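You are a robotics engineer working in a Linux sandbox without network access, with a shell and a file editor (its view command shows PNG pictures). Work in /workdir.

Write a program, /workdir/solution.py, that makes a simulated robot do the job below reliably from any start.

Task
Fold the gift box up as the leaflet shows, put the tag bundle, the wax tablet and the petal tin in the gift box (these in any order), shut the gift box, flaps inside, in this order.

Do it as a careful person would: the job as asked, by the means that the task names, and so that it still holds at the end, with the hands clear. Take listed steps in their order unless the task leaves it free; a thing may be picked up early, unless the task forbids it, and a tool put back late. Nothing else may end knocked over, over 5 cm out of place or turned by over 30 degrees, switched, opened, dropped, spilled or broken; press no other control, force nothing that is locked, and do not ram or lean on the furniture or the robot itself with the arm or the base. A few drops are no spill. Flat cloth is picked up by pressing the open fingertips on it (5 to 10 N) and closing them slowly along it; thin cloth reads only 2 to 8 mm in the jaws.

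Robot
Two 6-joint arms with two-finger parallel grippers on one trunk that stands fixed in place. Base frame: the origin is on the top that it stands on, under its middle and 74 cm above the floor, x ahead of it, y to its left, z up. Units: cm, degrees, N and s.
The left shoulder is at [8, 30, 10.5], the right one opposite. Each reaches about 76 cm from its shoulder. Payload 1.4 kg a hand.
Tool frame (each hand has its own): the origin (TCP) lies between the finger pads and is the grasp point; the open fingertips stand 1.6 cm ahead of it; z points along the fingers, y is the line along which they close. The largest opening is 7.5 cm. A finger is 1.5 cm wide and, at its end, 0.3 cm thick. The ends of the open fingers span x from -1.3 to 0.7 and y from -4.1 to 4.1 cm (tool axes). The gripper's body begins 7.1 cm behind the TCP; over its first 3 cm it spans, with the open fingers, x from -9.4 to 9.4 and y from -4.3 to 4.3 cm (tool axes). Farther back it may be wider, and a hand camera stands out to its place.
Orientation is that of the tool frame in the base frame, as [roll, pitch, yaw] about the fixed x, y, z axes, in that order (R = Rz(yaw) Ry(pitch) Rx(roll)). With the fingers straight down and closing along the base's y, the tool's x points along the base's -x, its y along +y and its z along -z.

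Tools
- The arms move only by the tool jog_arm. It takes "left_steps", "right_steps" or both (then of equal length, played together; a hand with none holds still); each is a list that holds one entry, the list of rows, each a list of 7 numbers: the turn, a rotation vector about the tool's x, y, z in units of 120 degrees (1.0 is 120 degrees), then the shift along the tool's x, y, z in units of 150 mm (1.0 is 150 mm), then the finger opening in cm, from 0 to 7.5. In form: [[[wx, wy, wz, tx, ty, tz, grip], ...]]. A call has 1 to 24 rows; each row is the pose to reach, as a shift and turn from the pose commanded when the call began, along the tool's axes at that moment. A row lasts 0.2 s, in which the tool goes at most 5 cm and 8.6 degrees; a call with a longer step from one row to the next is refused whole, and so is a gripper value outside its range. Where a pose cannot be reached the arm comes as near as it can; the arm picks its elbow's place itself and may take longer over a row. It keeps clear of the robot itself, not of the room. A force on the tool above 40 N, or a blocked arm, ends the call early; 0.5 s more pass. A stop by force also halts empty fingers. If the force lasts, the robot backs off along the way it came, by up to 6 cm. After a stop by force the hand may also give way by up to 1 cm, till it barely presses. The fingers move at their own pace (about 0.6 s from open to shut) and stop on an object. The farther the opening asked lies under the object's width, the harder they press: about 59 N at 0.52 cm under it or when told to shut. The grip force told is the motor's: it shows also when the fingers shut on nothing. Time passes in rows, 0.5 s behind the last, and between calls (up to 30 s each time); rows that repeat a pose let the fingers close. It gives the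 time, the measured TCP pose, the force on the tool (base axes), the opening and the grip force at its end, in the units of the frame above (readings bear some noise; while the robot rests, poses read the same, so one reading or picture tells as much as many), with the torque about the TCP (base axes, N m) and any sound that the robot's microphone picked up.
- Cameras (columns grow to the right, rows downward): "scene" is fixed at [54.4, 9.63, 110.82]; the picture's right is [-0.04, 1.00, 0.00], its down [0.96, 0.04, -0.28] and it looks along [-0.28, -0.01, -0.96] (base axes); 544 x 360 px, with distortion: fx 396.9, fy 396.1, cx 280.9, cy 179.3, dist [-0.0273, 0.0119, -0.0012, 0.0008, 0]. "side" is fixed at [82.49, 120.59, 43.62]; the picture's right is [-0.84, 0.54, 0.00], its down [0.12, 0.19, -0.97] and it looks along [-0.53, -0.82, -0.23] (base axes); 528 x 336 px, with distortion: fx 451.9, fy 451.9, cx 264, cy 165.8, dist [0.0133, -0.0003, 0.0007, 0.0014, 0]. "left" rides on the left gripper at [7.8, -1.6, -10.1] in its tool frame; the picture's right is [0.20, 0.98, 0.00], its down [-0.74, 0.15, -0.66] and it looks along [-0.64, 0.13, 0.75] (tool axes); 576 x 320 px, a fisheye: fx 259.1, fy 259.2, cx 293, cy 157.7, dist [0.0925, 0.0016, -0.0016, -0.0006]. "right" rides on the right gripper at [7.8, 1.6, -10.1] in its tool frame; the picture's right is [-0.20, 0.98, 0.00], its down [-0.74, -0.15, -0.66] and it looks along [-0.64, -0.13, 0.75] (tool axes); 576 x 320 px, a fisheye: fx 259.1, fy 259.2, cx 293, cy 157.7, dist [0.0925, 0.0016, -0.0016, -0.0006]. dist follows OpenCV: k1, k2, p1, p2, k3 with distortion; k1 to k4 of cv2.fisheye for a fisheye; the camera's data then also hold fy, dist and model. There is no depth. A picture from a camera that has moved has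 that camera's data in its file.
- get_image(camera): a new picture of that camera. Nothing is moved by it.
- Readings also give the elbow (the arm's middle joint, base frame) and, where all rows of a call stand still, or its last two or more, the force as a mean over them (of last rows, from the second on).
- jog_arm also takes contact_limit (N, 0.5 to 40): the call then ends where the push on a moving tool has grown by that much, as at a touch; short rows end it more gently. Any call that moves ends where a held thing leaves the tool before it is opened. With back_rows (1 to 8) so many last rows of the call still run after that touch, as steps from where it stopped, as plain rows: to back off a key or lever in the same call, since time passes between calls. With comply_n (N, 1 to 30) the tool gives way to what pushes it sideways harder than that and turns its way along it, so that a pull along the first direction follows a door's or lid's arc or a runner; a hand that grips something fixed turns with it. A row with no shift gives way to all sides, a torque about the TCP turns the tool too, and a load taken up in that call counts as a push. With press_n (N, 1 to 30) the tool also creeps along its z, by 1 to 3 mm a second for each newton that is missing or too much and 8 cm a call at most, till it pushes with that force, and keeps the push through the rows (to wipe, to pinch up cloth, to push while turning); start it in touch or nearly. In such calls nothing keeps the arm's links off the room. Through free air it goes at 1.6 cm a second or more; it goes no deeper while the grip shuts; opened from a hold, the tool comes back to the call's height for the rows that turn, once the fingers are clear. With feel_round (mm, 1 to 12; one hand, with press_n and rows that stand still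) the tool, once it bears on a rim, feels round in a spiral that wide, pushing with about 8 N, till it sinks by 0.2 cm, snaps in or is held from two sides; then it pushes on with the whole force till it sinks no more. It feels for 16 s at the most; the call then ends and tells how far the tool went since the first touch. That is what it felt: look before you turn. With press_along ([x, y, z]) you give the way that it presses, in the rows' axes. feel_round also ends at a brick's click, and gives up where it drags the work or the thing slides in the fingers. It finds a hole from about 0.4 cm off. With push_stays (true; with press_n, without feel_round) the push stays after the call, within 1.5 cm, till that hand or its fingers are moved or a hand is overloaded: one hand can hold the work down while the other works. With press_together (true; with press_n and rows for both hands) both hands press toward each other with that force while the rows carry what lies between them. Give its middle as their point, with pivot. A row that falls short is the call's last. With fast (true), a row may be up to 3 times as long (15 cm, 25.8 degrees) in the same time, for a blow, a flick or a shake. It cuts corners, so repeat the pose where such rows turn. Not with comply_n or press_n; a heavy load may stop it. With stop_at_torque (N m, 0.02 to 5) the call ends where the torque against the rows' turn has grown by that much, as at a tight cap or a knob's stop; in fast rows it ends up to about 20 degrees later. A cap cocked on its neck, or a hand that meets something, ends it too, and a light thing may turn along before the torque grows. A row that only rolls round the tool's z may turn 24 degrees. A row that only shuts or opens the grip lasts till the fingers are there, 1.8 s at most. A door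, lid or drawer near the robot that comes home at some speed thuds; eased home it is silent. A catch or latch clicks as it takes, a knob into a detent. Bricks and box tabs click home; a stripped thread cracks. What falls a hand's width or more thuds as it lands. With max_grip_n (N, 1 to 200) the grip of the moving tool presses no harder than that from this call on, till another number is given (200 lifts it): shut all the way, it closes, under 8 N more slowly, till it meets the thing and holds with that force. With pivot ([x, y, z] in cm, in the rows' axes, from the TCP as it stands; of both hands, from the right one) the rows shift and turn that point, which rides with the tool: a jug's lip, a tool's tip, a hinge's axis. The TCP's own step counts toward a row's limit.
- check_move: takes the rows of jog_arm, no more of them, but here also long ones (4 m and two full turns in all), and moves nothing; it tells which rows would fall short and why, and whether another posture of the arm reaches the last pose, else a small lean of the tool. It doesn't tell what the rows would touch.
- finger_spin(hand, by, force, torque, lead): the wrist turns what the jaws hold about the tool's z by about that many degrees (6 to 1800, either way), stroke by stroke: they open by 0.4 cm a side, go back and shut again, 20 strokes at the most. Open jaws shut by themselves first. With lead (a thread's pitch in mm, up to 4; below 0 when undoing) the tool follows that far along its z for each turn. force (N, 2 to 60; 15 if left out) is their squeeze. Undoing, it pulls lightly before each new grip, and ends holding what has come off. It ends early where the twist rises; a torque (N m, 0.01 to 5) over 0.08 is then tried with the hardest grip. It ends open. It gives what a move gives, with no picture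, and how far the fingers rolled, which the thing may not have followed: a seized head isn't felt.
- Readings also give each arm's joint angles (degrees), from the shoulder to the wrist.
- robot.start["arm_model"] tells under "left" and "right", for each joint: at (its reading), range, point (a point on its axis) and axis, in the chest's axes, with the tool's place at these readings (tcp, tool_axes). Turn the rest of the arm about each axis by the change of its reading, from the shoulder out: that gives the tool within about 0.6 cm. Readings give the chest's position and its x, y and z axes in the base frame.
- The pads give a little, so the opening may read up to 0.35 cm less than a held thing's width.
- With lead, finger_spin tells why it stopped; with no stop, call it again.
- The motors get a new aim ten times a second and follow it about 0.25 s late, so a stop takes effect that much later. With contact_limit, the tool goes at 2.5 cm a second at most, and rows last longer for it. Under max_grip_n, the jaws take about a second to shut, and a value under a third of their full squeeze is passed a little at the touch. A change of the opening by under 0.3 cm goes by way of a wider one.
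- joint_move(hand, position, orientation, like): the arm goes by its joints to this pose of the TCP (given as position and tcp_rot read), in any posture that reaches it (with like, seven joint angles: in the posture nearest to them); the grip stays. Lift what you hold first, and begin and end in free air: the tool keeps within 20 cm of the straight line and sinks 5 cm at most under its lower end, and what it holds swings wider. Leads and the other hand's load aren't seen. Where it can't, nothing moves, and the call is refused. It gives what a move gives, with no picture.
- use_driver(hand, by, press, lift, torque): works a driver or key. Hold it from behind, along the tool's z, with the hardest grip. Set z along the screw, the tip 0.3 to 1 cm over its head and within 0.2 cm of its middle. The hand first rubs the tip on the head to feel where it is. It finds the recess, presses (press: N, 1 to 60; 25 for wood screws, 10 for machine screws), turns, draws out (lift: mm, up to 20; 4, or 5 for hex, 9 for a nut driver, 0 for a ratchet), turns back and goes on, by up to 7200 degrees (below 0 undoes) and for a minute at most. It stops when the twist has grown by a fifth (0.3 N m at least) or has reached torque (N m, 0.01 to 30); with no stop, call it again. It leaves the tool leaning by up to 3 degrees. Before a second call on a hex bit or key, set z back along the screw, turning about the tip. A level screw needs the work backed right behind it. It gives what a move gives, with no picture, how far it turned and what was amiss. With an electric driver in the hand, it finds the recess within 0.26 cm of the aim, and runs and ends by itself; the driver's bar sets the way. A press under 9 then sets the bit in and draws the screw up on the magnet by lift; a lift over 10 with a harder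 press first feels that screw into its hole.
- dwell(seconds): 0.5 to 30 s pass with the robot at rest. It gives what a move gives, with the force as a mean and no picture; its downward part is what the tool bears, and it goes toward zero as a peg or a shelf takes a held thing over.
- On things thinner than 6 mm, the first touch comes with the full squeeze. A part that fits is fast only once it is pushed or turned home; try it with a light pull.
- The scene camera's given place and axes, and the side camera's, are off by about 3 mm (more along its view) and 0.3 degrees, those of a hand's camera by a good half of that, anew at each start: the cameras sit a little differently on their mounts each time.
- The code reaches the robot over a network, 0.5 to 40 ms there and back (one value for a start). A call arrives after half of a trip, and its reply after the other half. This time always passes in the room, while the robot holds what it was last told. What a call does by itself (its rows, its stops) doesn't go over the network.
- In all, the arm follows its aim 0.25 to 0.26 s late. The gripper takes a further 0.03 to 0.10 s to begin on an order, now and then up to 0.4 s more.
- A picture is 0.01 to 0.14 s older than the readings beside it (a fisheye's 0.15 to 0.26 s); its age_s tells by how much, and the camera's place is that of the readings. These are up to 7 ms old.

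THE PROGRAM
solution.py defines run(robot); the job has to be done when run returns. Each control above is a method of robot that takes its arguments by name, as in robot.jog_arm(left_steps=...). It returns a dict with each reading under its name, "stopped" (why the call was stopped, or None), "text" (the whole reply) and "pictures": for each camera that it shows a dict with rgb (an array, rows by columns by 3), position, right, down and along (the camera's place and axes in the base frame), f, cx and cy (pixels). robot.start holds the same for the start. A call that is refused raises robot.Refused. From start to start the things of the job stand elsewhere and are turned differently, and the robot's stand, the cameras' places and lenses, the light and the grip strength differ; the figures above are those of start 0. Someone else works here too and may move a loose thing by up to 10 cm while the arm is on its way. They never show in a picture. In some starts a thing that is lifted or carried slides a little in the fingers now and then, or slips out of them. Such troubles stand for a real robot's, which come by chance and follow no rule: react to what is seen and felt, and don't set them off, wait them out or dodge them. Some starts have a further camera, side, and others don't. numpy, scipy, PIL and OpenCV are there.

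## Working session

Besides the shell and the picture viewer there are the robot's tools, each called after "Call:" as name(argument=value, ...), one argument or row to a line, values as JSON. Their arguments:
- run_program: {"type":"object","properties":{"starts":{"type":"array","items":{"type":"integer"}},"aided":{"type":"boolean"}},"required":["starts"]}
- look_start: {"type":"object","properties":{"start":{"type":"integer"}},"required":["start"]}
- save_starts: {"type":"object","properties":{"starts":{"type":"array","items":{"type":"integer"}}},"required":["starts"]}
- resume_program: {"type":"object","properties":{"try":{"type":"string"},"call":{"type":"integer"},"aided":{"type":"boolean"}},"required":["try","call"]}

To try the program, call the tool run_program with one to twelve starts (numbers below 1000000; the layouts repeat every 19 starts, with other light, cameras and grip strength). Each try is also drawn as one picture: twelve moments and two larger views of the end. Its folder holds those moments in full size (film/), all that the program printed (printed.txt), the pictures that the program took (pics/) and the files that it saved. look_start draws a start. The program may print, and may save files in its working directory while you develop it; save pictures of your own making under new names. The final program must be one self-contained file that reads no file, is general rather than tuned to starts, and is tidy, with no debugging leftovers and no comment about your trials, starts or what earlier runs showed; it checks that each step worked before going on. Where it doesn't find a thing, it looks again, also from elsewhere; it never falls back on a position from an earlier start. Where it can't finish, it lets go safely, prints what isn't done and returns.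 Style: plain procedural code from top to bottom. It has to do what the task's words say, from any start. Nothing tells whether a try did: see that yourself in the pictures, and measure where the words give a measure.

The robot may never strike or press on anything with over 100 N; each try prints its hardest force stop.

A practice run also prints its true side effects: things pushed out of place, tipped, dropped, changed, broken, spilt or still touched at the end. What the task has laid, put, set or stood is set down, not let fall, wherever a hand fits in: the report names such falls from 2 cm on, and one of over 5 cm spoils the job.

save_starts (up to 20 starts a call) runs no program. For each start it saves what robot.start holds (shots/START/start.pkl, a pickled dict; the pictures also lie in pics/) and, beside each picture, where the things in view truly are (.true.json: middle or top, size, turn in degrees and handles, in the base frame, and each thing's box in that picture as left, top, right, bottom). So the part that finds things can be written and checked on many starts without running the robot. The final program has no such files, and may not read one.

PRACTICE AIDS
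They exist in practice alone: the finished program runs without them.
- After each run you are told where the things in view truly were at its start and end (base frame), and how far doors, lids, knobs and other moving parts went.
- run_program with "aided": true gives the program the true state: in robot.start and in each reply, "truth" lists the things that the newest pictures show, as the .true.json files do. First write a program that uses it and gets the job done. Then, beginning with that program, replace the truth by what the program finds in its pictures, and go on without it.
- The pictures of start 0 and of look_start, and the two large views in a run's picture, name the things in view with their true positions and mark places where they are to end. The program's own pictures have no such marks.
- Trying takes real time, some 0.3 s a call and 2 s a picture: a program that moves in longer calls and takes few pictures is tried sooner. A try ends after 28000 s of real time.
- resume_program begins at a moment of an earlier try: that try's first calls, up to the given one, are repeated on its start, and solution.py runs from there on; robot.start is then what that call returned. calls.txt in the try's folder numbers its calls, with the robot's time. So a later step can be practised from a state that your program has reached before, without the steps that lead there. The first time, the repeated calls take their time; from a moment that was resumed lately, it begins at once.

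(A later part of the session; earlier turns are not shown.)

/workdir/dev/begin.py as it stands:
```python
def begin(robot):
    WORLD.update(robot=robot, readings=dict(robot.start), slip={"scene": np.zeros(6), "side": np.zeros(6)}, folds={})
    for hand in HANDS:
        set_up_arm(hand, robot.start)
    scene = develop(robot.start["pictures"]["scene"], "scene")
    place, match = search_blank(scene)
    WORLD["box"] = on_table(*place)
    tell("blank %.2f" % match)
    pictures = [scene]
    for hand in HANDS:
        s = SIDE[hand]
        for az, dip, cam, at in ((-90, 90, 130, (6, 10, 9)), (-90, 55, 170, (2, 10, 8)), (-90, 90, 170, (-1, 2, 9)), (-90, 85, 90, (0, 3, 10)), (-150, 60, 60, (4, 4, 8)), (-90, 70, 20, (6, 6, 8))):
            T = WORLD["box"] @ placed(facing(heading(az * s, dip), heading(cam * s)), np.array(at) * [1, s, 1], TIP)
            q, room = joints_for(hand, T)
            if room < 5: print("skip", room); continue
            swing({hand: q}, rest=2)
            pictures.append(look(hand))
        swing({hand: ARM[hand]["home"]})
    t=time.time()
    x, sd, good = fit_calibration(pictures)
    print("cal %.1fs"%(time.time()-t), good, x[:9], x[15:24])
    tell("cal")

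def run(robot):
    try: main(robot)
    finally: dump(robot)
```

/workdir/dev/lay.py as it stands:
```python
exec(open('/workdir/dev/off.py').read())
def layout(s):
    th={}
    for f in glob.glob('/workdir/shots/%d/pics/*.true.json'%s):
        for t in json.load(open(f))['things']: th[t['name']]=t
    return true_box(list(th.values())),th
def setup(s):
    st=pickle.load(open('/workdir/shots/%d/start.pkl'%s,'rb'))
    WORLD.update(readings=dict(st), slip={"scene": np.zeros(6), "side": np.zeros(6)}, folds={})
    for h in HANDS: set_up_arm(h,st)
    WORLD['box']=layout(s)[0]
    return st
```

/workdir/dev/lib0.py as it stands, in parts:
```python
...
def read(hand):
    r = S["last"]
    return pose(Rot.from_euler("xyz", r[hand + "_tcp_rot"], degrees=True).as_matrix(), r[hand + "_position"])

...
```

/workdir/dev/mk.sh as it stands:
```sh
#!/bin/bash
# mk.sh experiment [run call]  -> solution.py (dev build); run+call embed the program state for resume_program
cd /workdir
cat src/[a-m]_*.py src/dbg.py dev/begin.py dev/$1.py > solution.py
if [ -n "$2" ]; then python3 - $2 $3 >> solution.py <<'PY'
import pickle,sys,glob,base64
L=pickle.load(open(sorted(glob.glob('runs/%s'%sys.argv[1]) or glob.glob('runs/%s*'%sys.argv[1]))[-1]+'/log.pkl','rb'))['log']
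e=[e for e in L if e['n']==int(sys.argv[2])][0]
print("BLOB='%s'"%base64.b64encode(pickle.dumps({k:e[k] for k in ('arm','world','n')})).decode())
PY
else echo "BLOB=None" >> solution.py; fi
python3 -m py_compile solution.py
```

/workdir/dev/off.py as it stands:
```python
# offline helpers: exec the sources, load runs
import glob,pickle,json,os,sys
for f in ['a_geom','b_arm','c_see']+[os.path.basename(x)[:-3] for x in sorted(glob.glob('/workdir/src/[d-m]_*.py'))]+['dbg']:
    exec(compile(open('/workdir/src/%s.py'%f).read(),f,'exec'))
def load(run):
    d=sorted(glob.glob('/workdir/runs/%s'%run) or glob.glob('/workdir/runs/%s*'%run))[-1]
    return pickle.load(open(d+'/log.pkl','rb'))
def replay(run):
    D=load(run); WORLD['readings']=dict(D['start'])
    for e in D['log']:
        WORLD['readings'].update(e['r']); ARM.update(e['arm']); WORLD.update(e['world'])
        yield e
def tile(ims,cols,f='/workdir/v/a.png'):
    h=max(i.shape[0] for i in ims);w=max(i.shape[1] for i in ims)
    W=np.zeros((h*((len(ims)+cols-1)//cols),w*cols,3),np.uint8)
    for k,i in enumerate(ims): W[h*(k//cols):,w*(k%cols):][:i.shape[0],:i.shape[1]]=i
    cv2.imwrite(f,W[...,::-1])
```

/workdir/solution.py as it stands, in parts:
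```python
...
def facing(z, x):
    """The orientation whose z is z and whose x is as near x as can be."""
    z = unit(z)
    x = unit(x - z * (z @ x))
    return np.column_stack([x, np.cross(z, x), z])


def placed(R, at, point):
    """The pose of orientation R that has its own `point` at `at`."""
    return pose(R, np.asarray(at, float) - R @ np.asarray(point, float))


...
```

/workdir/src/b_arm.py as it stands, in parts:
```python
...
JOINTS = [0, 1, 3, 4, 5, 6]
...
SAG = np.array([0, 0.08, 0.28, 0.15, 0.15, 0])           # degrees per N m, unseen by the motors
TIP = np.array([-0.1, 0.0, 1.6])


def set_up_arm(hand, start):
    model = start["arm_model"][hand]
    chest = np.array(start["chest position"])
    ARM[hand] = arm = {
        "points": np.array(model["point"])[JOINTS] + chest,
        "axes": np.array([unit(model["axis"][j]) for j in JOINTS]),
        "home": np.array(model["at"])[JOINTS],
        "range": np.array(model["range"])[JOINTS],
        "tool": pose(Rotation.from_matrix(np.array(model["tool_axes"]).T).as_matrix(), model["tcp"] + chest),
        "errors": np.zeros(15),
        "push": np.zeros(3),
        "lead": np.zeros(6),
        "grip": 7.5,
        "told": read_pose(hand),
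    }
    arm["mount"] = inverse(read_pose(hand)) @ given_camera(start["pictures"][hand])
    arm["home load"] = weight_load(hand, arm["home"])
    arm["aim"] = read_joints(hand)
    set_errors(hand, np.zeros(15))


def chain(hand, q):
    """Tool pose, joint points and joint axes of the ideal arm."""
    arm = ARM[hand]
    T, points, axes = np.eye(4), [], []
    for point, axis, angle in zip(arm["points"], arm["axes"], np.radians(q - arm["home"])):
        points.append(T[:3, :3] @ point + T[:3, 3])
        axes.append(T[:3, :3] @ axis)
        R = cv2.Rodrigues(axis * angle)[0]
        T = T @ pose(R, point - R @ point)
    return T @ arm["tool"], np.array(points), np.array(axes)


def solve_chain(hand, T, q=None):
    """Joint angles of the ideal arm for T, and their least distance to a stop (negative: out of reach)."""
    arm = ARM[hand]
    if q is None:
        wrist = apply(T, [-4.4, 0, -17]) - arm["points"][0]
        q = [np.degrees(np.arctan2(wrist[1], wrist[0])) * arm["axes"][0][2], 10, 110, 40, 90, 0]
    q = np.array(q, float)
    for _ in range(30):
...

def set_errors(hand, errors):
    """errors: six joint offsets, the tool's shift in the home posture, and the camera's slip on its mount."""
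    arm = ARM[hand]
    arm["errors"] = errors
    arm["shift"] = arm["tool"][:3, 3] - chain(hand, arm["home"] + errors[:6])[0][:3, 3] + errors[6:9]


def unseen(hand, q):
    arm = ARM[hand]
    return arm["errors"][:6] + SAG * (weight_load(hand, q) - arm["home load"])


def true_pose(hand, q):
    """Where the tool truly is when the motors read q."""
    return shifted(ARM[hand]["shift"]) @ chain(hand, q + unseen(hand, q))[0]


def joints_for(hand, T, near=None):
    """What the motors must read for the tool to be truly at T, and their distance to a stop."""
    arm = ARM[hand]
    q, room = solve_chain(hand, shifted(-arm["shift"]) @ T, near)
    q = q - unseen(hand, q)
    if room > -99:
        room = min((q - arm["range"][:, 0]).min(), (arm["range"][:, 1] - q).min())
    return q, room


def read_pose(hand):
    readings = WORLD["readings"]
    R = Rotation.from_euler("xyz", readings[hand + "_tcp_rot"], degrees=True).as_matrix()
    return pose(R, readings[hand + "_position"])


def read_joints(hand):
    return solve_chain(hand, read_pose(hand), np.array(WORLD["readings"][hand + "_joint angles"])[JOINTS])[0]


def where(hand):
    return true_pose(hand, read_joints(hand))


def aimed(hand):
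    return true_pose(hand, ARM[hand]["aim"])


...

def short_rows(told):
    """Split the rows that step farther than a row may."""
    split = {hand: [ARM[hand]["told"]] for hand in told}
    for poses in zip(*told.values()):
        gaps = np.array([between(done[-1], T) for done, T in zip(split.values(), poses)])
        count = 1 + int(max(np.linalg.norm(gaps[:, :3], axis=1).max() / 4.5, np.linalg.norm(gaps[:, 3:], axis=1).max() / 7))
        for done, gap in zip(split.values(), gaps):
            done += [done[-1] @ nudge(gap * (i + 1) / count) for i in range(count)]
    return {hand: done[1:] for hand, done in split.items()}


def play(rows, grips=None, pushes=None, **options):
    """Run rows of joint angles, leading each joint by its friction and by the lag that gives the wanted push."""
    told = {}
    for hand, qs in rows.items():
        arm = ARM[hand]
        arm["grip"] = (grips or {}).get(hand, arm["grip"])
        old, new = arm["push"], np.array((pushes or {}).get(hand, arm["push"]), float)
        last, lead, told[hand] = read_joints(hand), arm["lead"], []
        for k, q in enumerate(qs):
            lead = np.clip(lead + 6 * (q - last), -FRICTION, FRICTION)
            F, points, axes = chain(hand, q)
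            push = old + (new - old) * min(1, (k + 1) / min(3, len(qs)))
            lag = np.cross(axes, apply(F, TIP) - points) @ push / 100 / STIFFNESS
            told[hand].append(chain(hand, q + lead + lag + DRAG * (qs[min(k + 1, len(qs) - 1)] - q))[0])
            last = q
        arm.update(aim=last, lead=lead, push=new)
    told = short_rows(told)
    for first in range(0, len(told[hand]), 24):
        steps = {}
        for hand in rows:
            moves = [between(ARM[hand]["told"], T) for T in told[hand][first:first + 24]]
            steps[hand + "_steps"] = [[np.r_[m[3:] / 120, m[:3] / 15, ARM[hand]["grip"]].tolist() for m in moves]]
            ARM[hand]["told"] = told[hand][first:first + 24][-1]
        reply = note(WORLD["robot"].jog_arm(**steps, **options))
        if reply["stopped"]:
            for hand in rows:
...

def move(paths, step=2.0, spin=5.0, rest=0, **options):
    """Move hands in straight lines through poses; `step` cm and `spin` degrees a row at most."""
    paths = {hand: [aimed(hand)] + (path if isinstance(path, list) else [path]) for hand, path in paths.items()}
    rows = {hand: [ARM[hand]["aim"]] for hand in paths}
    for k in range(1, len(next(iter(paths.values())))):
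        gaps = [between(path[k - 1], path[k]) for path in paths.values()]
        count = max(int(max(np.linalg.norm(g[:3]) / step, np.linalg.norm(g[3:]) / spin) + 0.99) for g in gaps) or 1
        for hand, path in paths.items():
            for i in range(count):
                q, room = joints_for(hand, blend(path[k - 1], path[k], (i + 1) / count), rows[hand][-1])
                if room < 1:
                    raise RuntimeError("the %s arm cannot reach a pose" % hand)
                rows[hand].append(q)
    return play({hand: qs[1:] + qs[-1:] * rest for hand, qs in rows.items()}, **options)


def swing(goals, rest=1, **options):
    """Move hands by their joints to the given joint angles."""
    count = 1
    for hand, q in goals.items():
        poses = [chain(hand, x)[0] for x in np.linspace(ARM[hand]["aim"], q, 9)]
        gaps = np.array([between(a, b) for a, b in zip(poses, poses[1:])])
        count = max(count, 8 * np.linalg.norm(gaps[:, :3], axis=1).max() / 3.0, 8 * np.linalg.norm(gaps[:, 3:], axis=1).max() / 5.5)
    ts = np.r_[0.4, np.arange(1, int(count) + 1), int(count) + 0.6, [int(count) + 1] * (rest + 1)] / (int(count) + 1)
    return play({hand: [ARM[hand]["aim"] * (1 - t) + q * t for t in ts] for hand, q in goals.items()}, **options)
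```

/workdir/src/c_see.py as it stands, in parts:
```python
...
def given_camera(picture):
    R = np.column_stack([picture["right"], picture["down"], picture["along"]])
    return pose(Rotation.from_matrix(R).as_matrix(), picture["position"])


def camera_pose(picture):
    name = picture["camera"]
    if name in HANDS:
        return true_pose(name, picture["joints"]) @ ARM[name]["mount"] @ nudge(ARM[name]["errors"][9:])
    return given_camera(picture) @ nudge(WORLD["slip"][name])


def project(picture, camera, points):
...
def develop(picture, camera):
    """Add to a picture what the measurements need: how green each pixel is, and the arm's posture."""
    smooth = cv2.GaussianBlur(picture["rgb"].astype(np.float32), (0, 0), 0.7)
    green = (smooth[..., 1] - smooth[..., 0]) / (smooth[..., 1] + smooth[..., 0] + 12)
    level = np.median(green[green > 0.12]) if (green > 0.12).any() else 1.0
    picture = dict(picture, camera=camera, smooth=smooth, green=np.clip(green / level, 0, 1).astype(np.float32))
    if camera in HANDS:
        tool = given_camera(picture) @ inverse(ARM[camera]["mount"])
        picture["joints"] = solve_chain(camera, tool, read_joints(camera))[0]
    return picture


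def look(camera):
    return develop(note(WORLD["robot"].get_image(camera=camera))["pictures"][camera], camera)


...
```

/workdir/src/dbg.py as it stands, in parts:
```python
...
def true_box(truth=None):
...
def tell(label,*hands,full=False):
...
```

View /workdir/v/a.png

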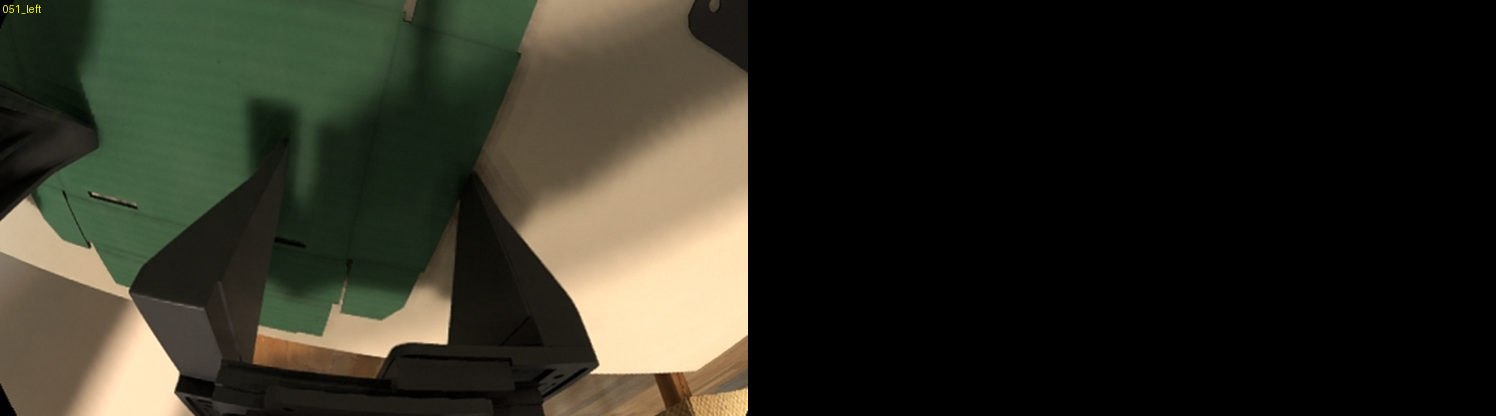

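```bash
cd /workdir && cp -r src dev/src_v1 && cat > src/a_geom.py <<'E'
import itertools

import cv2
import numpy as np
from scipy.spatial import cKDTree
from scipy.spatial.distance import cdist
from scipy.spatial.transform import Rotation

HANDS = ("left", "right")
SIDE = {"left": 1, "right": -1}
OTHER = {"left": "right", "right": "left"}
NEAR = {1: "left", -1: "right"}
UP = np.array([0.0, 0.0, 1.0])

WORLD = {}  # the robot, its last readings, the box's pose and folds, the things on the table
ARM = {}    # for each hand: its geometry, its calibration and what it was last told


# ---------------------------------------------------------------- geometry

def unit(v):
    v = np.asarray(v, float)
    return v / np.linalg.norm(v)


def pose(R, p):
    T = np.zeros(np.broadcast_shapes(np.shape(R)[:-2], np.shape(p)[:-1]) + (4, 4))
    T[..., :3, :3], T[..., :3, 3], T[..., 3, 3] = R, p, 1
    return T


def shifted(p):
    return pose(np.eye(3), p)


def turn(axis, degrees):
    x, y, z = unit(axis)
    K = np.array([[0, -z, y], [z, 0, -x], [-y, x, 0]])
    angle = np.radians(degrees)[..., None, None]
    return np.eye(3) + np.sin(angle) * K + (1 - np.cos(angle)) * (K @ K)


def about(point, axis, degrees):
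    R = turn(axis, degrees)
    return pose(R, point - R @ np.asarray(point, float))


def nudge(x):
    """A motion given as three shifts in cm and a rotation vector in degrees."""
    return pose(cv2.Rodrigues(np.radians(x[3:6]))[0], x[:3])


def on_table(x, y, yaw):
    return pose(turn(UP, yaw), [x, y, 0])


def yaw_of(T):
    return np.degrees(np.arctan2(T[1, 0], T[0, 0]))


def inverse(T):
    return np.linalg.inv(T)


def apply(T, points):
    """Points carried by a pose, or by each of a row of poses."""
    points = np.asarray(points, float)
    if points.ndim == 1:
        return T[..., :3, :3] @ points + T[..., :3, 3]
    return points @ np.swapaxes(T[..., :3, :3], -1, -2) + T[..., None, :3, 3]


def between(A, B):
    D = inverse(A) @ B
    return np.concatenate([D[..., :3, 3], Rotation.from_matrix(D[..., :3, :3]).as_rotvec(degrees=True)], -1)


def heading(azimuth, dip=0.0):
    a, d = np.radians([azimuth, dip])
    return np.array([np.cos(a) * np.cos(d), np.sin(a) * np.cos(d), -np.sin(d)])


def facing(z, x):
    """The orientation whose z is z and whose x is as near x as can be."""
    z = unit(z)
    x = unit(x - z * (z @ x))
    return np.column_stack([x, np.cross(z, x), z])


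def placed(R, at, point):
    """The pose of orientation R that has its own `point` at `at`."""
    return pose(R, np.asarray(at, float) - R @ np.asarray(point, float))
E
python3 - <<'E'
s=open('/workdir/src/b_arm.py').read()
a=s.index('def set_up_arm'); b=s.index('def set_errors')
s=s[:a]+'''def set_up_arm(hand, start):
    model = start["arm_model"][hand]
    chest = pose(np.array(start["chest axes"]).T, start["chest position"])
    tool = pose(Rotation.from_matrix(np.array(model["tool_axes"]).T).as_matrix(), model["tcp"])
    ARM[hand] = arm = {
        "points": apply(chest, model["point"])[JOINTS],
        "axes": np.array([unit(chest[:3, :3] @ model["axis"][j]) for j in JOINTS]),
        "zero": np.array(model["at"])[JOINTS],
        "home": np.array(model["at"])[JOINTS],
        "range": np.array(model["range"])[JOINTS],
        "tool": chest @ tool,
        "push": np.zeros(3),
        "lead": np.zeros(6),
        "grip": WIDE,
        "told": read_pose(hand),
    }
    arm["tool"], arm["points"], arm["axes"] = chain(hand, SQUARE)
    arm["zero"] = SQUARE
    arm["mount"] = inverse(read_pose(hand)) @ given_camera(start["pictures"][hand])
    arm["home load"] = weight_load(hand, arm["home"])
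    arm["aim"] = read_joints(hand)
    set_errors(hand, np.zeros(15))


def chain(hand, q):
    """Tool pose, joint points and joint axes of the ideal arm."""
    arm = ARM[hand]
    T, points, axes = np.eye(4), [], []
    for point, axis, angle in zip(arm["points"], arm["axes"], np.moveaxis(q - arm["zero"], -1, 0)):
        T = T @ about(point, axis, angle)
        points.append(apply(T, point))
        axes.append(T[..., :3, :3] @ axis)
    return T @ arm["tool"], np.stack(points, -2), np.stack(axes, -2)


def solve_chain(hand, T):
    """Joint angles of the ideal arm for the tool pose T. Out of reach, they lie beyond the joints' stops."""
    arm = ARM[hand]
    base, shoulder, elbow, bend, swivel, roll = arm["points"]
    wrist = np.r_[roll[:2], swivel[2]]
    upper, fore, short = (complex(v[2], v[0]) for v in (elbow - shoulder, bend - elbow, wrist - bend))
    D = T @ inverse(arm["tool"])
    x, y, z = np.moveaxis(apply(D, wrist) - base, -1, 0)
    swung = np.degrees(np.arctan2(y, x))
    M = turn(UP, -swung) @ D[..., :3, :3]
    pitch = np.arctan2(M[..., 0, 2], M[..., 2, 2])
    span = z + 1j * np.hypot(x, y) - complex(*(shoulder - base)[[2, 0]]) - short * np.exp(1j * pitch)
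    cosine = (np.abs(span) ** 2 - abs(upper) ** 2 - abs(fore) ** 2) / (2 * abs(upper * fore))
    third = np.where(cosine < 0.98, np.arccos(np.clip(cosine, -1, 1)), -2) - np.angle(fore / upper)
    second = np.angle(span / (upper + fore * np.exp(1j * third)))
    angles = np.stack([np.radians(swung), second, third, pitch - second - third,
                       -np.arcsin(np.clip(M[..., 1, 2], -1, 1)), np.arctan2(M[..., 1, 0], M[..., 1, 1])], -1)
    return SQUARE + np.degrees(angles) * np.sign(arm["axes"].sum(1))


def weight_load(hand, q):
    """Torque of the arm's own weight on each joint, N m."""
    T, points, axes = chain(hand, q)
    centres = np.concatenate([LINK_MIDDLES @ points, apply(T, [[-4, 0, -9]])], -2)
    moments = BORNE @ centres - BORNE.sum(1)[:, None] * points
    return 0.0981 * (moments[..., 0] * axes[..., 1] - moments[..., 1] * axes[..., 0])


'''+s[b:]
s=s.replace('''TIP = np.array([-0.1, 0.0, 1.6])
''','''SQUARE = np.array([0.0, 0, 90, 90, 90, 0])               # the posture with every axis along one of the base's
LINK_MIDDLES = (np.eye(6) + np.eye(6, k=1))[:5] / 2
BORNE = np.triu(np.ones((6, 6))) * [0, 1.5, 1.0, 0.45, 0.4, 0.7]  # kg of each link that each joint bears
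WIDE = 7.5
TIP = np.array([-0.1, 0.0, 1.6])
''')
a=s.index('def joints_for'); b=s.index('def read_pose')
s=s[:a]+'''def joints_for(hand, T):
    """What the motors must read for the tool to be truly at T."""
    q = solve_chain(hand, shifted(-ARM[hand]["shift"]) @ T)
    return q - unseen(hand, q)


def room(hand, q):
    """Degrees from q to the nearest stop of a joint."""
    return np.minimum(q - ARM[hand]["range"][:, 0], ARM[hand]["range"][:, 1] - q).min(-1)


'''+s[b:]
s=s.replace('''solve_chain(hand, read_pose(hand), np.array(WORLD["readings"][hand + "_joint angles"])[JOINTS])[0]''','solve_chain(hand, read_pose(hand))')
a=s.index('def move('); b=s.index('def swing')
s=s[:a]+'''def fill_in(paths, step, spin):
    """Poses along straight lines through the given ones, `step` cm and `spin` degrees apart at most."""
    paths = np.array(paths)
    gaps = np.array([between(path[:-1], path[1:]) for path in paths])
    sizes = np.maximum(np.linalg.norm(gaps[..., :3], axis=2) / step, np.linalg.norm(gaps[..., 3:], axis=2) / spin)
    counts = np.maximum(1, np.ceil(sizes.max(0) - 0.01)).astype(int)
    return [np.array([T @ nudge(gap * (i + 1) / count) for T, gap, count in zip(path, own, counts) for i in range(count)])
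            for path, own in zip(paths, gaps)]


def move(paths, step=2.0, spin=5.0, rest=0, **options):
    """Move hands in straight lines through poses."""
    rows = {}
    for hand, poses in zip(paths, fill_in([[aimed(h), *np.reshape(paths[h], (-1, 4, 4))] for h in paths], step, spin)):
        qs = joints_for(hand, poses)
        if room(hand, qs).min() < 0:
            raise RuntimeError("the %s arm cannot reach a pose" % hand)
        rows[hand] = [*qs] + [qs[-1]] * rest
    return play(rows, **options)


'''+s[b:]
a=s.index('def short_rows'); b=s.index('def play')
s=s[:a]+s[b:]
s=s.replace("    told = short_rows(told)\n","    told = dict(zip(told, fill_in([[ARM[hand][\"told\"]] + told[hand] for hand in told], 4.5, 7.5)))\n")
s=s.replace('''        poses = [chain(hand, x)[0] for x in np.linspace(ARM[hand]["aim"], q, 9)]
        gaps = np.array([between(a, b) for a, b in zip(poses, poses[1:])])
''','''        poses = chain(hand, np.linspace(ARM[hand]["aim"], q, 9))[0]
        gaps = between(poses[:-1], poses[1:])
''')
open('/workdir/src/b_arm.py','w').write(s)
s=open('/workdir/src/c_see.py').read()
s=s.replace('solve_chain(camera, tool, read_joints(camera))[0]','solve_chain(camera, tool)')
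open('/workdir/src/c_see.py','w').write(s)
E
python3 - <<'E'
exec(open('/workdir/dev/lay.py').read())
for s in (0,3,12):
  st=setup(s)
  for h in HANDS:
    r=ARM[h]['range']; q=np.random.default_rng(0).uniform([-90,-30,30,-80,10,-110],[90,70,170,80,170,110],(2000,6))
    t=time.time(); T,P,_=chain(h,q); q2=solve_chain(h,T); t=time.time()-t
    ok=np.abs(q2-q).max(1)<20
    g=between(T[ok],chain(h,q2[ok])[0])
    print(s,h,'%.3f'%t,ok.mean(),np.percentile(np.abs(q2-q)[ok],90,axis=0),np.abs(g).max(0),ARM[h]['aim']-ARM[h]['home'])
print(ARM[h]['points'],ARM[h]['axes'],ARM[h]['tool'])
t=time.time()
for i in range(200): true_pose(h,q[0])
print((time.time()-t)/200)
E
```

```text
0 left 0.004 0.9535 [0.02 0.01 0.01 0.01 0.01 0.02] [0.01 0.01 0.01 0.01 0.01 0.01] [-0.04  0.04 -0.07  0.07 -0.02 -0.08]
0 right 0.003 0.9535 [0.02 0.01 0.02 0.02 0.02 0.03] [0.01 0.01 0.   0.01 0.01 0.  ] [ 0.05 -0.07  0.1  -0.05 -0.01  0.04]
3 left 0.003 0.9535 [0.07 0.01 0.01 0.01 0.01 0.08] [0.09 0.09 0.07 0.07 0.08 0.15] [ 0.08  0.   -0.01 -0.    0.01  0.04]
3 right 0.003 0.9535 [0.07 0.   0.   0.01 0.   0.08] [0.09 0.1  0.07 0.08 0.08 0.15] [-0.04  0.05 -0.07  0.01  0.01 -0.07]
12 left 0.003 0.9535 [0.1  0.01 0.02 0.03 0.01 0.1 ] [0.11 0.11 0.1  0.09 0.09 0.18] [ 0.14 -0.03  0.02  0.01  0.03  0.17]
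12 right 0.003 0.9535 [0.08 0.01 0.02 0.02 0.02 0.1 ] [0.1  0.1  0.08 0.08 0.09 0.17] [-0.09  0.02 -0.   -0.01 -0.   -0.09]
[[  5.88 -30.05   6.4 ]
 [  7.88 -30.05  10.49]
 [  7.87 -30.05  36.89]
 [ 32.37 -30.08  42.89]
 [ 36.32 -30.09  35.5 ]
 [ 32.38 -30.08  31.96]] [[ 0.  0.  1.]
 [ 0.  1.  0.]
 [ 0.  1.  0.]
 [ 0.  1.  0.]
 [-1.  0. -0.]
 [ 0.  0. -1.]] [[ -1.     0.     0.    27.98]
 [  0.     1.     0.   -30.08]
 [ -0.     0.    -1.    18.87]
 [  0.     0.     0.     1.  ]]
0.00025687336921691894
```

```bash
cd /workdir && python3 - <<'E'
s=open('/workdir/src/b_arm.py').read()
s=s.replace('''    arm["tool"], arm["points"], arm["axes"] = chain(hand, SQUARE)
    arm["zero"] = SQUARE
''','''    tool, points, axes = chain(hand, SQUARE)
    points[:, 1] = points[0, 1]
    arm.update(zero=SQUARE, tool=tool, points=points, axes=np.round(axes))
''')
open('/workdir/src/b_arm.py','w').write(s)
E
python3 - <<'E'
exec(open('/workdir/dev/lay.py').read())
# overlay the hand model on side-camera and other-hand pictures
ims=[]
def outline(w):
    L=[]
    for s in (1,-1):
        L.append([[x,s*w/2,z] for x,z in ((.5,-7),(.5,1.6),(-.7,1.6),(-2,0),(-4,-2.4),(-6,-3.9),(-9.4,-5),(-9.4,-7))])
    for z in (-7.1,-10.1): L.append([[1,4.3,z],[-9.4,4.3,z],[-9.4,-4.3,z],[1,-4.3,z]])
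    L.append([[-4.4,0,-10],[-4.4,0,-20]])
    return L
for s in (4,13,8):
    st=setup(s); p=develop(st['pictures']['side'],'side')
    k=4
    im=cv2.resize(p['rgb'],None,fx=k,fy=k,interpolation=cv2.INTER_CUBIC)
    im=(255*(im/255)**0.6).astype(np.uint8)
    c=(project(p,camera_pose(p),apply(where('left'),[-2,0,-9]))*k).astype(int)
    ims.append(im[max(0,c[1]-330):c[1]+330,max(0,c[0]-260):c[0]+260]); print(c/k)
tile([i for i in ims if i.size],3)
E
```

```text
[170.75 129.75]
[437.   135.25]
[198.   112.75]
```

View /workdir/v/a.png

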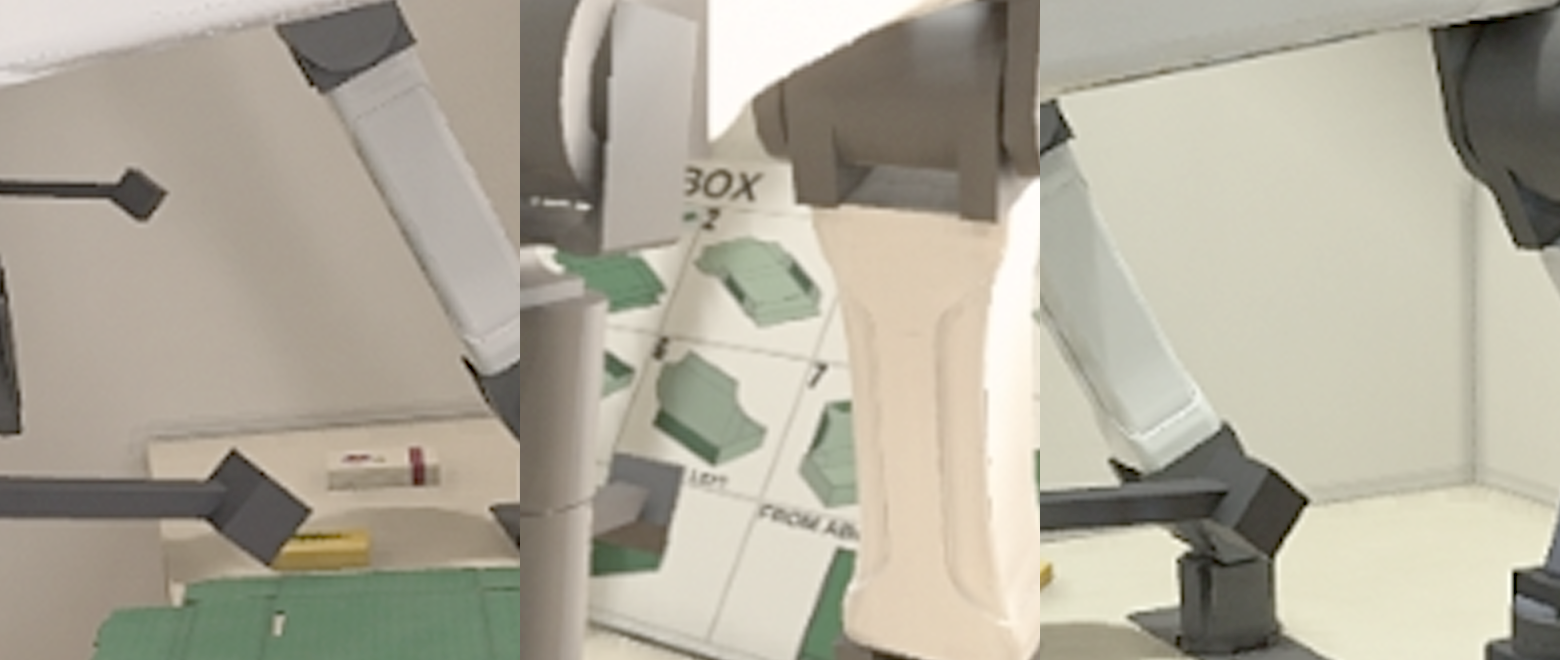

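```bash
cd /workdir && python3 - <<'E'
exec(open('/workdir/dev/lay.py').read())
ims=[]
for s in (4,8):
    st=setup(s); p=develop(st['pictures']['side'],'side')
    print(where('left')[:3,3],read_pose('left')[:3,3],{k:v for k,v in st['pictures']['side'].items() if k!='rgb'})
    k=2
    im=cv2.resize(p['rgb'],None,fx=k,fy=k,interpolation=cv2.INTER_CUBIC)
    im=(255*(im/255)**0.6).astype(np.uint8)
    for h in HANDS:
      for P in ([0,0,1.6],[7.8,-1.6*SIDE[h],-10.1],[-4.4,0,-16.7]):
        c=(project(p,camera_pose(p),apply(where(h),P))*k).astype(int); cv2.circle(im,tuple(c.tolist()),4,(255,0,0),-1)
    ims.append(im[:,:760])
tile(ims,2)
E
```

```text
[28.11 29.99 18.87] [39.74 29.44 11.84] {'position': array([34.31, 78.17, 37.96]), 'right': array([-0.96,  0.29,  0.  ]), 'down': array([ 0.08,  0.27, -0.96]), 'along': array([-0.28, -0.92, -0.29]), 'f': 451.9, 'cx': 264.0, 'cy': 165.8, 'fy': 451.9, 'dist': array([ 0.01, -0.  ,  0.  ,  0.  ,  0.  ]), 'model': 'radial', 'age_s': 0.106}
[28.11 30.01 18.89] [39.75 29.4  11.8 ] {'position': array([52.86, 75.32, 33.99]), 'right': array([-0.82,  0.57,  0.  ]), 'down': array([ 0.14,  0.19, -0.97]), 'along': array([-0.56, -0.8 , -0.24]), 'f': 451.9, 'cx': 264.0, 'cy': 165.8, 'fy': 451.9, 'dist': array([ 0.01, -0.  ,  0.  ,  0.  ,  0.  ]), 'model': 'radial', 'age_s': 0.097}
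```

View /workdir/v/a.png

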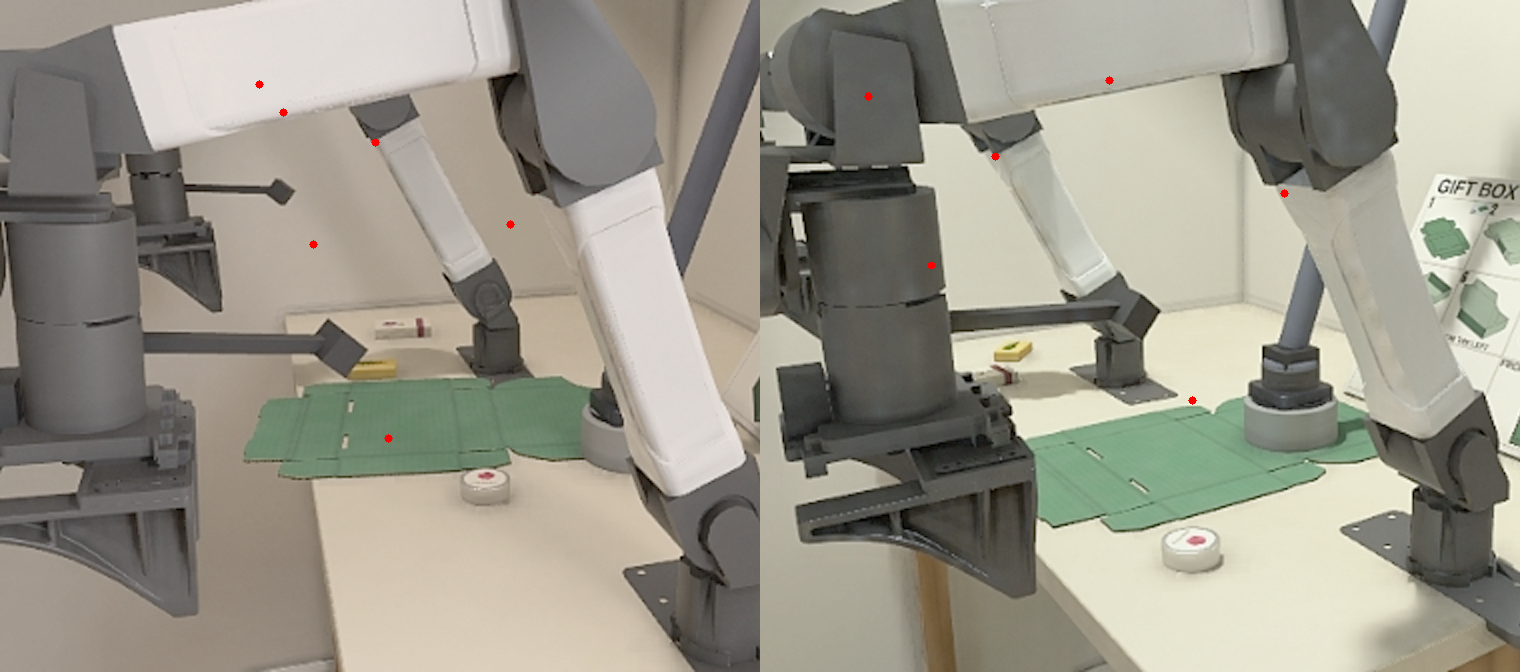

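```bash
cd /workdir && sed -i 's|arm\["shift"\] = arm\["tool"\]\[:3, 3\] - |arm["shift"] = chain(hand, arm["home"])[0][:3, 3] - |' src/b_arm.py && cat > src/d_plan.py <<'E'


# ---------------------------------------------------------------- keeping clear

# Balls (x, y, z, radius) that fill a finger (y from its pad outward) and the rest of a hand, in the tool's frame.
FINGER = np.array([[-0.1, 0.2, 1.1, 0.5], [-0.6, 0.3, -0.2, 0.8], [-0.5, 0.5, -1.8, 1.0], [-2.2, 0.5, -1.9, 1.0],
                   [-0.8, 1.0, -4.2, 1.4], [-3.6, 0.9, -3.8, 1.3], [-6.0, 0.7, -5.1, 1.3], [-8.5, 0.5, -5.9, 1.2],
                   [-1.0, 0.6, -6.3, 1.6]])
PALM = np.array([[-0.6, -3, -8, 1.5], [-0.6, 3, -8, 1.5], [-0.6, 0, -8, 1.5], [-8, -3, -8, 1.5], [-8, 3, -8, 1.5],
                 [-8, 0, -8.3, 1.8], [-4.4, -3, -8, 1.5], [-4.4, 3, -8, 1.5], [-4.4, 0, -10.5, 3], [-4.4, 0, -13.5, 3],
                 [-4.4, 0, -16.7, 3.6], [1, 0, -11.3, 0.9], [3.2, 0, -11.3, 1.1], [5.5, 0, -11.3, 1.3]])
MAST = np.array([[0, 0, 1.5, 4.4], [0, 0, 6, 3]] + [[-0.243 * z, 0, 8 + z, 1.8] for z in range(2, 50, 3)])
LINKS = [(0, -0.8, 4), (0, 1, 4)] + [(1, t, 3.4) for t in (0.2, 0.4, 0.6, 0.8)] + [(2, 0, 4.5)] \
    + [(2, t, 4) for t in (0.2, 0.4, 0.6, 0.8)] + [(3, 0, 3.7)]


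def carried(T, balls):
    centres = apply(T, balls[:, :3])
    return np.concatenate([centres, np.broadcast_to(balls[:, 3:], centres.shape[:-1] + (1,))], -1)


def hand_balls(hand, grip):
    """The fingers' balls, from the tips back and in pairs, then the rest of the hand's."""
    finger = FINGER + [0, grip / 2, 0, 0]
    return np.vstack([np.stack([finger, finger * [1, -1, 1, 1]], 1).reshape(-1, 4), PALM, [8.3, -1.6 * SIDE[hand], -10.8, 1.7]])


def arm_balls(hand, q, grip, truly=True):
    """Balls that fill the hand and then the arm, where they truly are or where the motors think they are."""
    T, points, axes = chain(hand, q + truly * unseen(hand, q))
    centres = np.stack([points[..., j, :] * (1 - t) + points[..., j + 1, :] * t for j, t, _ in LINKS] + [points[..., 4, :]], -2)
    radii = np.broadcast_to([[r] for _, _, r in LINKS] + [[3.3]], centres.shape[:-1] + (1,))
    balls = np.concatenate([carried(T, hand_balls(hand, grip)), np.concatenate([centres, radii], -1)], -2)
    return balls + truly * np.r_[ARM[hand]["shift"], 0]


HAND = 2 * len(FINGER) + len(PALM) + 1


def gap(a, b):
    """The least distance between two sets of balls."""
    a, b = np.reshape(a, (-1, 4)), np.reshape(b, (-1, 4))
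    return (cdist(a[:, :3], b[:, :3]) - a[:, 3:] - b[:, 3]).min(initial=99.0)


def self_gap(hand, q, grip):
    balls = arm_balls(hand, np.atleast_2d(q), grip, False)
    own = np.linalg.norm(balls[:, :HAND, None, :3] - balls[:, None, HAND:HAND + 7, :3], axis=3)
    return min(gap(balls, MAST), (own - balls[:, :HAND, None, 3] - balls[:, None, HAND:HAND + 7, 3]).min())
E
cat >> src/dbg.py <<'E'
def chk(label,hand,Ts,grip,other=None,ogrip=0):
    q=joints_for(hand,np.reshape(Ts,(-1,4,4))); o=OTHER[hand]
    oq=ARM[o]['aim'] if other is None else joints_for(o,other)
    b=arm_balls(hand,q,grip)
    print("%s: room %.0f self %.1f other %.1f/%.1f table %.1f"%(label,room(hand,q).min(),self_gap(hand,q,grip),gap(b,arm_balls(o,oq,ogrip)),gap(arm_balls(hand,q,grip,False),arm_balls(o,oq,ogrip,False)),(b[:,4:HAND,2]-b[:,4:HAND,3]).min()),q[room(hand,q).argmin()].round(0))
E
cat > dev/e9.py <<'E'
def O(az,dip,cam): return facing(heading(az,dip),heading(cam))
def P(R,at,pt=TIP): return WORLD['box']@placed(R,at,pt)
def go(h,T,**k): swing({h:joints_for(h,T)},**k)
def sync(): WORLD['box']=true_box()
def main(robot):
    begin(robot)
    h='left'; R=O(-90,85,150)
    go(h,P(R,[0,0,5])); move({h:P(R,[0,0,.3])},step=1); move({h:P(R,[0,0,.3])},rest=2,pushes={h:[0,0,-6]}); tell('press',h)
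    move({h:P(R,[7,0,.3])},step=0.5,pushes={h:[2,0,-6]}); tell('drag',h)
    move({h:P(R,[7,0,.3])},pushes={h:[0,0,0]},rest=2); move({h:P(R,[7,0,8])}); tell('up',h)
    swing({h:ARM[h]['home']}); look('scene'); sync(); tell('end')
E
sed -i 's/q, room = joints_for(hand, T)/q = joints_for(hand, T)/; s/if room < 5: print("skip", room); continue/if room(hand, q) < 5 or self_gap(hand, q, WIDE) < 1.5: print("skip"); continue/' dev/begin.py
dev/mk.sh e9
```

```text
(no output)
```

Call:
run_program(
  starts=[0],
  aided=true,
)

```text
start 0: the program ran to its end; ended at 75 s after 36 calls; force stops 0; side effects: none; picture: runs/014_start0/film.png
truly, at the start (base frame, cm): gift box middle [18.3, 0.5, 0.2], turned 89.0 degrees; tag bundle middle [12.6, -19.4, 0.8], turned -97.0 degrees; gift box inside top [18.2, 0.5, 0.3], turned 89.0 degrees; wax tablet middle [27.2, -32.1, 0.8], turned 33.0 degrees; petal tin middle [31.2, 24.4, 0.9], turned -63.0 degrees; gift box right front ear middle [27.2, 11.7, 0.2], turned to -0.0 degrees (shut 90.0, open 0.0); gift box left front ear middle [26.8, -10.9, 0.2], turned to -0.0 degrees (shut 90.0, open 0.0); gift box right side middle [18.5, 11.8, 0.2], turned to 0.0 degrees (shut 90.0, open 0.0); gift box left side middle [18.1, -10.8, 0.2], turned to 0.0 degrees (shut 90.0, open 0.0); gift box inner wall middle [31.7, 0.3, 0.2], turned to 0.0 degrees (shut 90.0, open 0.0); gift box wall top middle [29.2, 0.3, 0.2], turned to -0.0 degrees (shut 90.0, open 0.0); gift box front wall middle [26.8, 0.4, 0.2], turned to -0.0 degrees (shut 90.0, open 0.0); gift box right back ear middle [10.2, 12.0, 0.2], turned to 0.0 degrees (shut 90.0, open 0.0); gift box left back ear middle [9.8, -10.6, 0.2], turned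 to 0.0 degrees (shut 90.0, open 0.0); gift box back wall middle [9.9, 0.7, 0.2], turned to -0.0 degrees (shut 90.0, open 0.0); gift box right lid wing middle [1.9, 11.1, 0.2], turned to 0.0 degrees (shut 90.0, open 0.0)
truly, at the end (base frame, cm): gift box middle [24.1, 0.8, 0.2], turned 89.0 degrees; tag bundle middle [12.6, -19.4, 0.8], turned -97.0 degrees; gift box inside top [24.0, 0.8, 0.3], turned 89.0 degrees; wax tablet middle [27.2, -32.1, 0.8], turned 33.0 degrees; petal tin middle [31.2, 24.4, 0.9], turned -63.0 degrees; gift box right front ear middle [32.9, 11.9, 0.2], turned to 0.0 degrees (shut 90.0, open 0.0); gift box left front ear middle [32.6, -10.7, 0.2], turned to 0.0 degrees (shut 90.0, open 0.0); gift box right side middle [24.3, 12.1, 0.2], turned to 0.1 degrees (shut 90.0, open 0.0); gift box left side middle [24.0, -10.6, 0.2], turned to 0.2 degrees (shut 90.0, open 0.0); gift box inner wall middle [37.5, 0.6, 0.2], turned to -0.0 degrees (shut 90.0, open 0.0); gift box wall top middle [35.0, 0.6, 0.2], turned to 0.0 degrees (shut 90.0, open 0.0); gift box right back ear middle [15.9, 12.2, 0.2], turned to 0.1 degrees (shut 90.0, open 0.0); gift box front wall middle [32.6, 0.6, 0.2], turned to 0.0 degrees (shut 90.0, open 0.0); gift box left back ear middle [15.6, -10.4, 0.2], turned to 0.2 degrees (shut 90.0, open 0.0); gift box right lid wing middle [7.7, 11.3, 0.2], turned to 0.0 degrees (shut 90.0, open 0.0); gift box back wall middle [15.7, 0.9, 0.2], turned to -0.0 degrees (shut 90.0, open 0.0)
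truly, parts that move: gift box right front ear turns from 90 (shut) to 0 (open) degrees: -0 at the start, -0 to -0 on the way, 0 at the end; gift box left front ear turns from 90 (shut) to 0 (open) degrees: -0 at the start, -0 to -0 on the way, 0 at the end; gift box right side turns from 90 (shut) to 0 (open) degrees: 0 at the start, 0 to 0.1 on the way, 0.1 at the end; gift box left side turns from 90 (shut) to 0 (open) degrees: 0 at the start, 0 to 0.2 on the way, 0.2 at the end; gift box inner wall turns from 90 (shut) to 0 (open) degrees: 0 at the start, 0 to 0 on the way, -0 at the end; gift box wall top turns from 90 (shut) to 0 (open) degrees: -0 at the start, -0 to -0 on the way, 0 at the end; gift box front wall turns from 90 (shut) to 0 (open) degrees: -0 at the start, -0 to -0 on the way, 0 at the end; gift box right back ear turns from 90 (shut) to 0 (open) degrees: 0 at the start, 0 to 0.1 on the way, 0.1 at the end
[0] blank 0.79: box(0.4 0.5 -0.9)
cal 2.5s 2511 [-0.23  0.05 -0.09 -5.76  0.48  1.59  0.27  0.   -0.3 ] [-0.38 -0.33  0.2   1.56 -0.45 -4.41 -0.1  -0.13 -0.17]
[28] cal: box(-0.3 0.0 -0.2)
[31] press: box(-0.3 0.0 -0.2) | l tip(0.4 -0.0 0.6) d(0.1 -0.0 0.3) F(1 -3 13)
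[32] drag: box(5.4 0.3 0.2) | l tip(1.0 -0.0 0.5) d(-0.6 0.3 0.2) F(-9 4 5)
[34] up: box(5.5 0.3 0.2) | l tip(1.6 -0.1 7.7) d(0.0 0.3 -0.3) F(-2 -0 -4)
[36] end:
```

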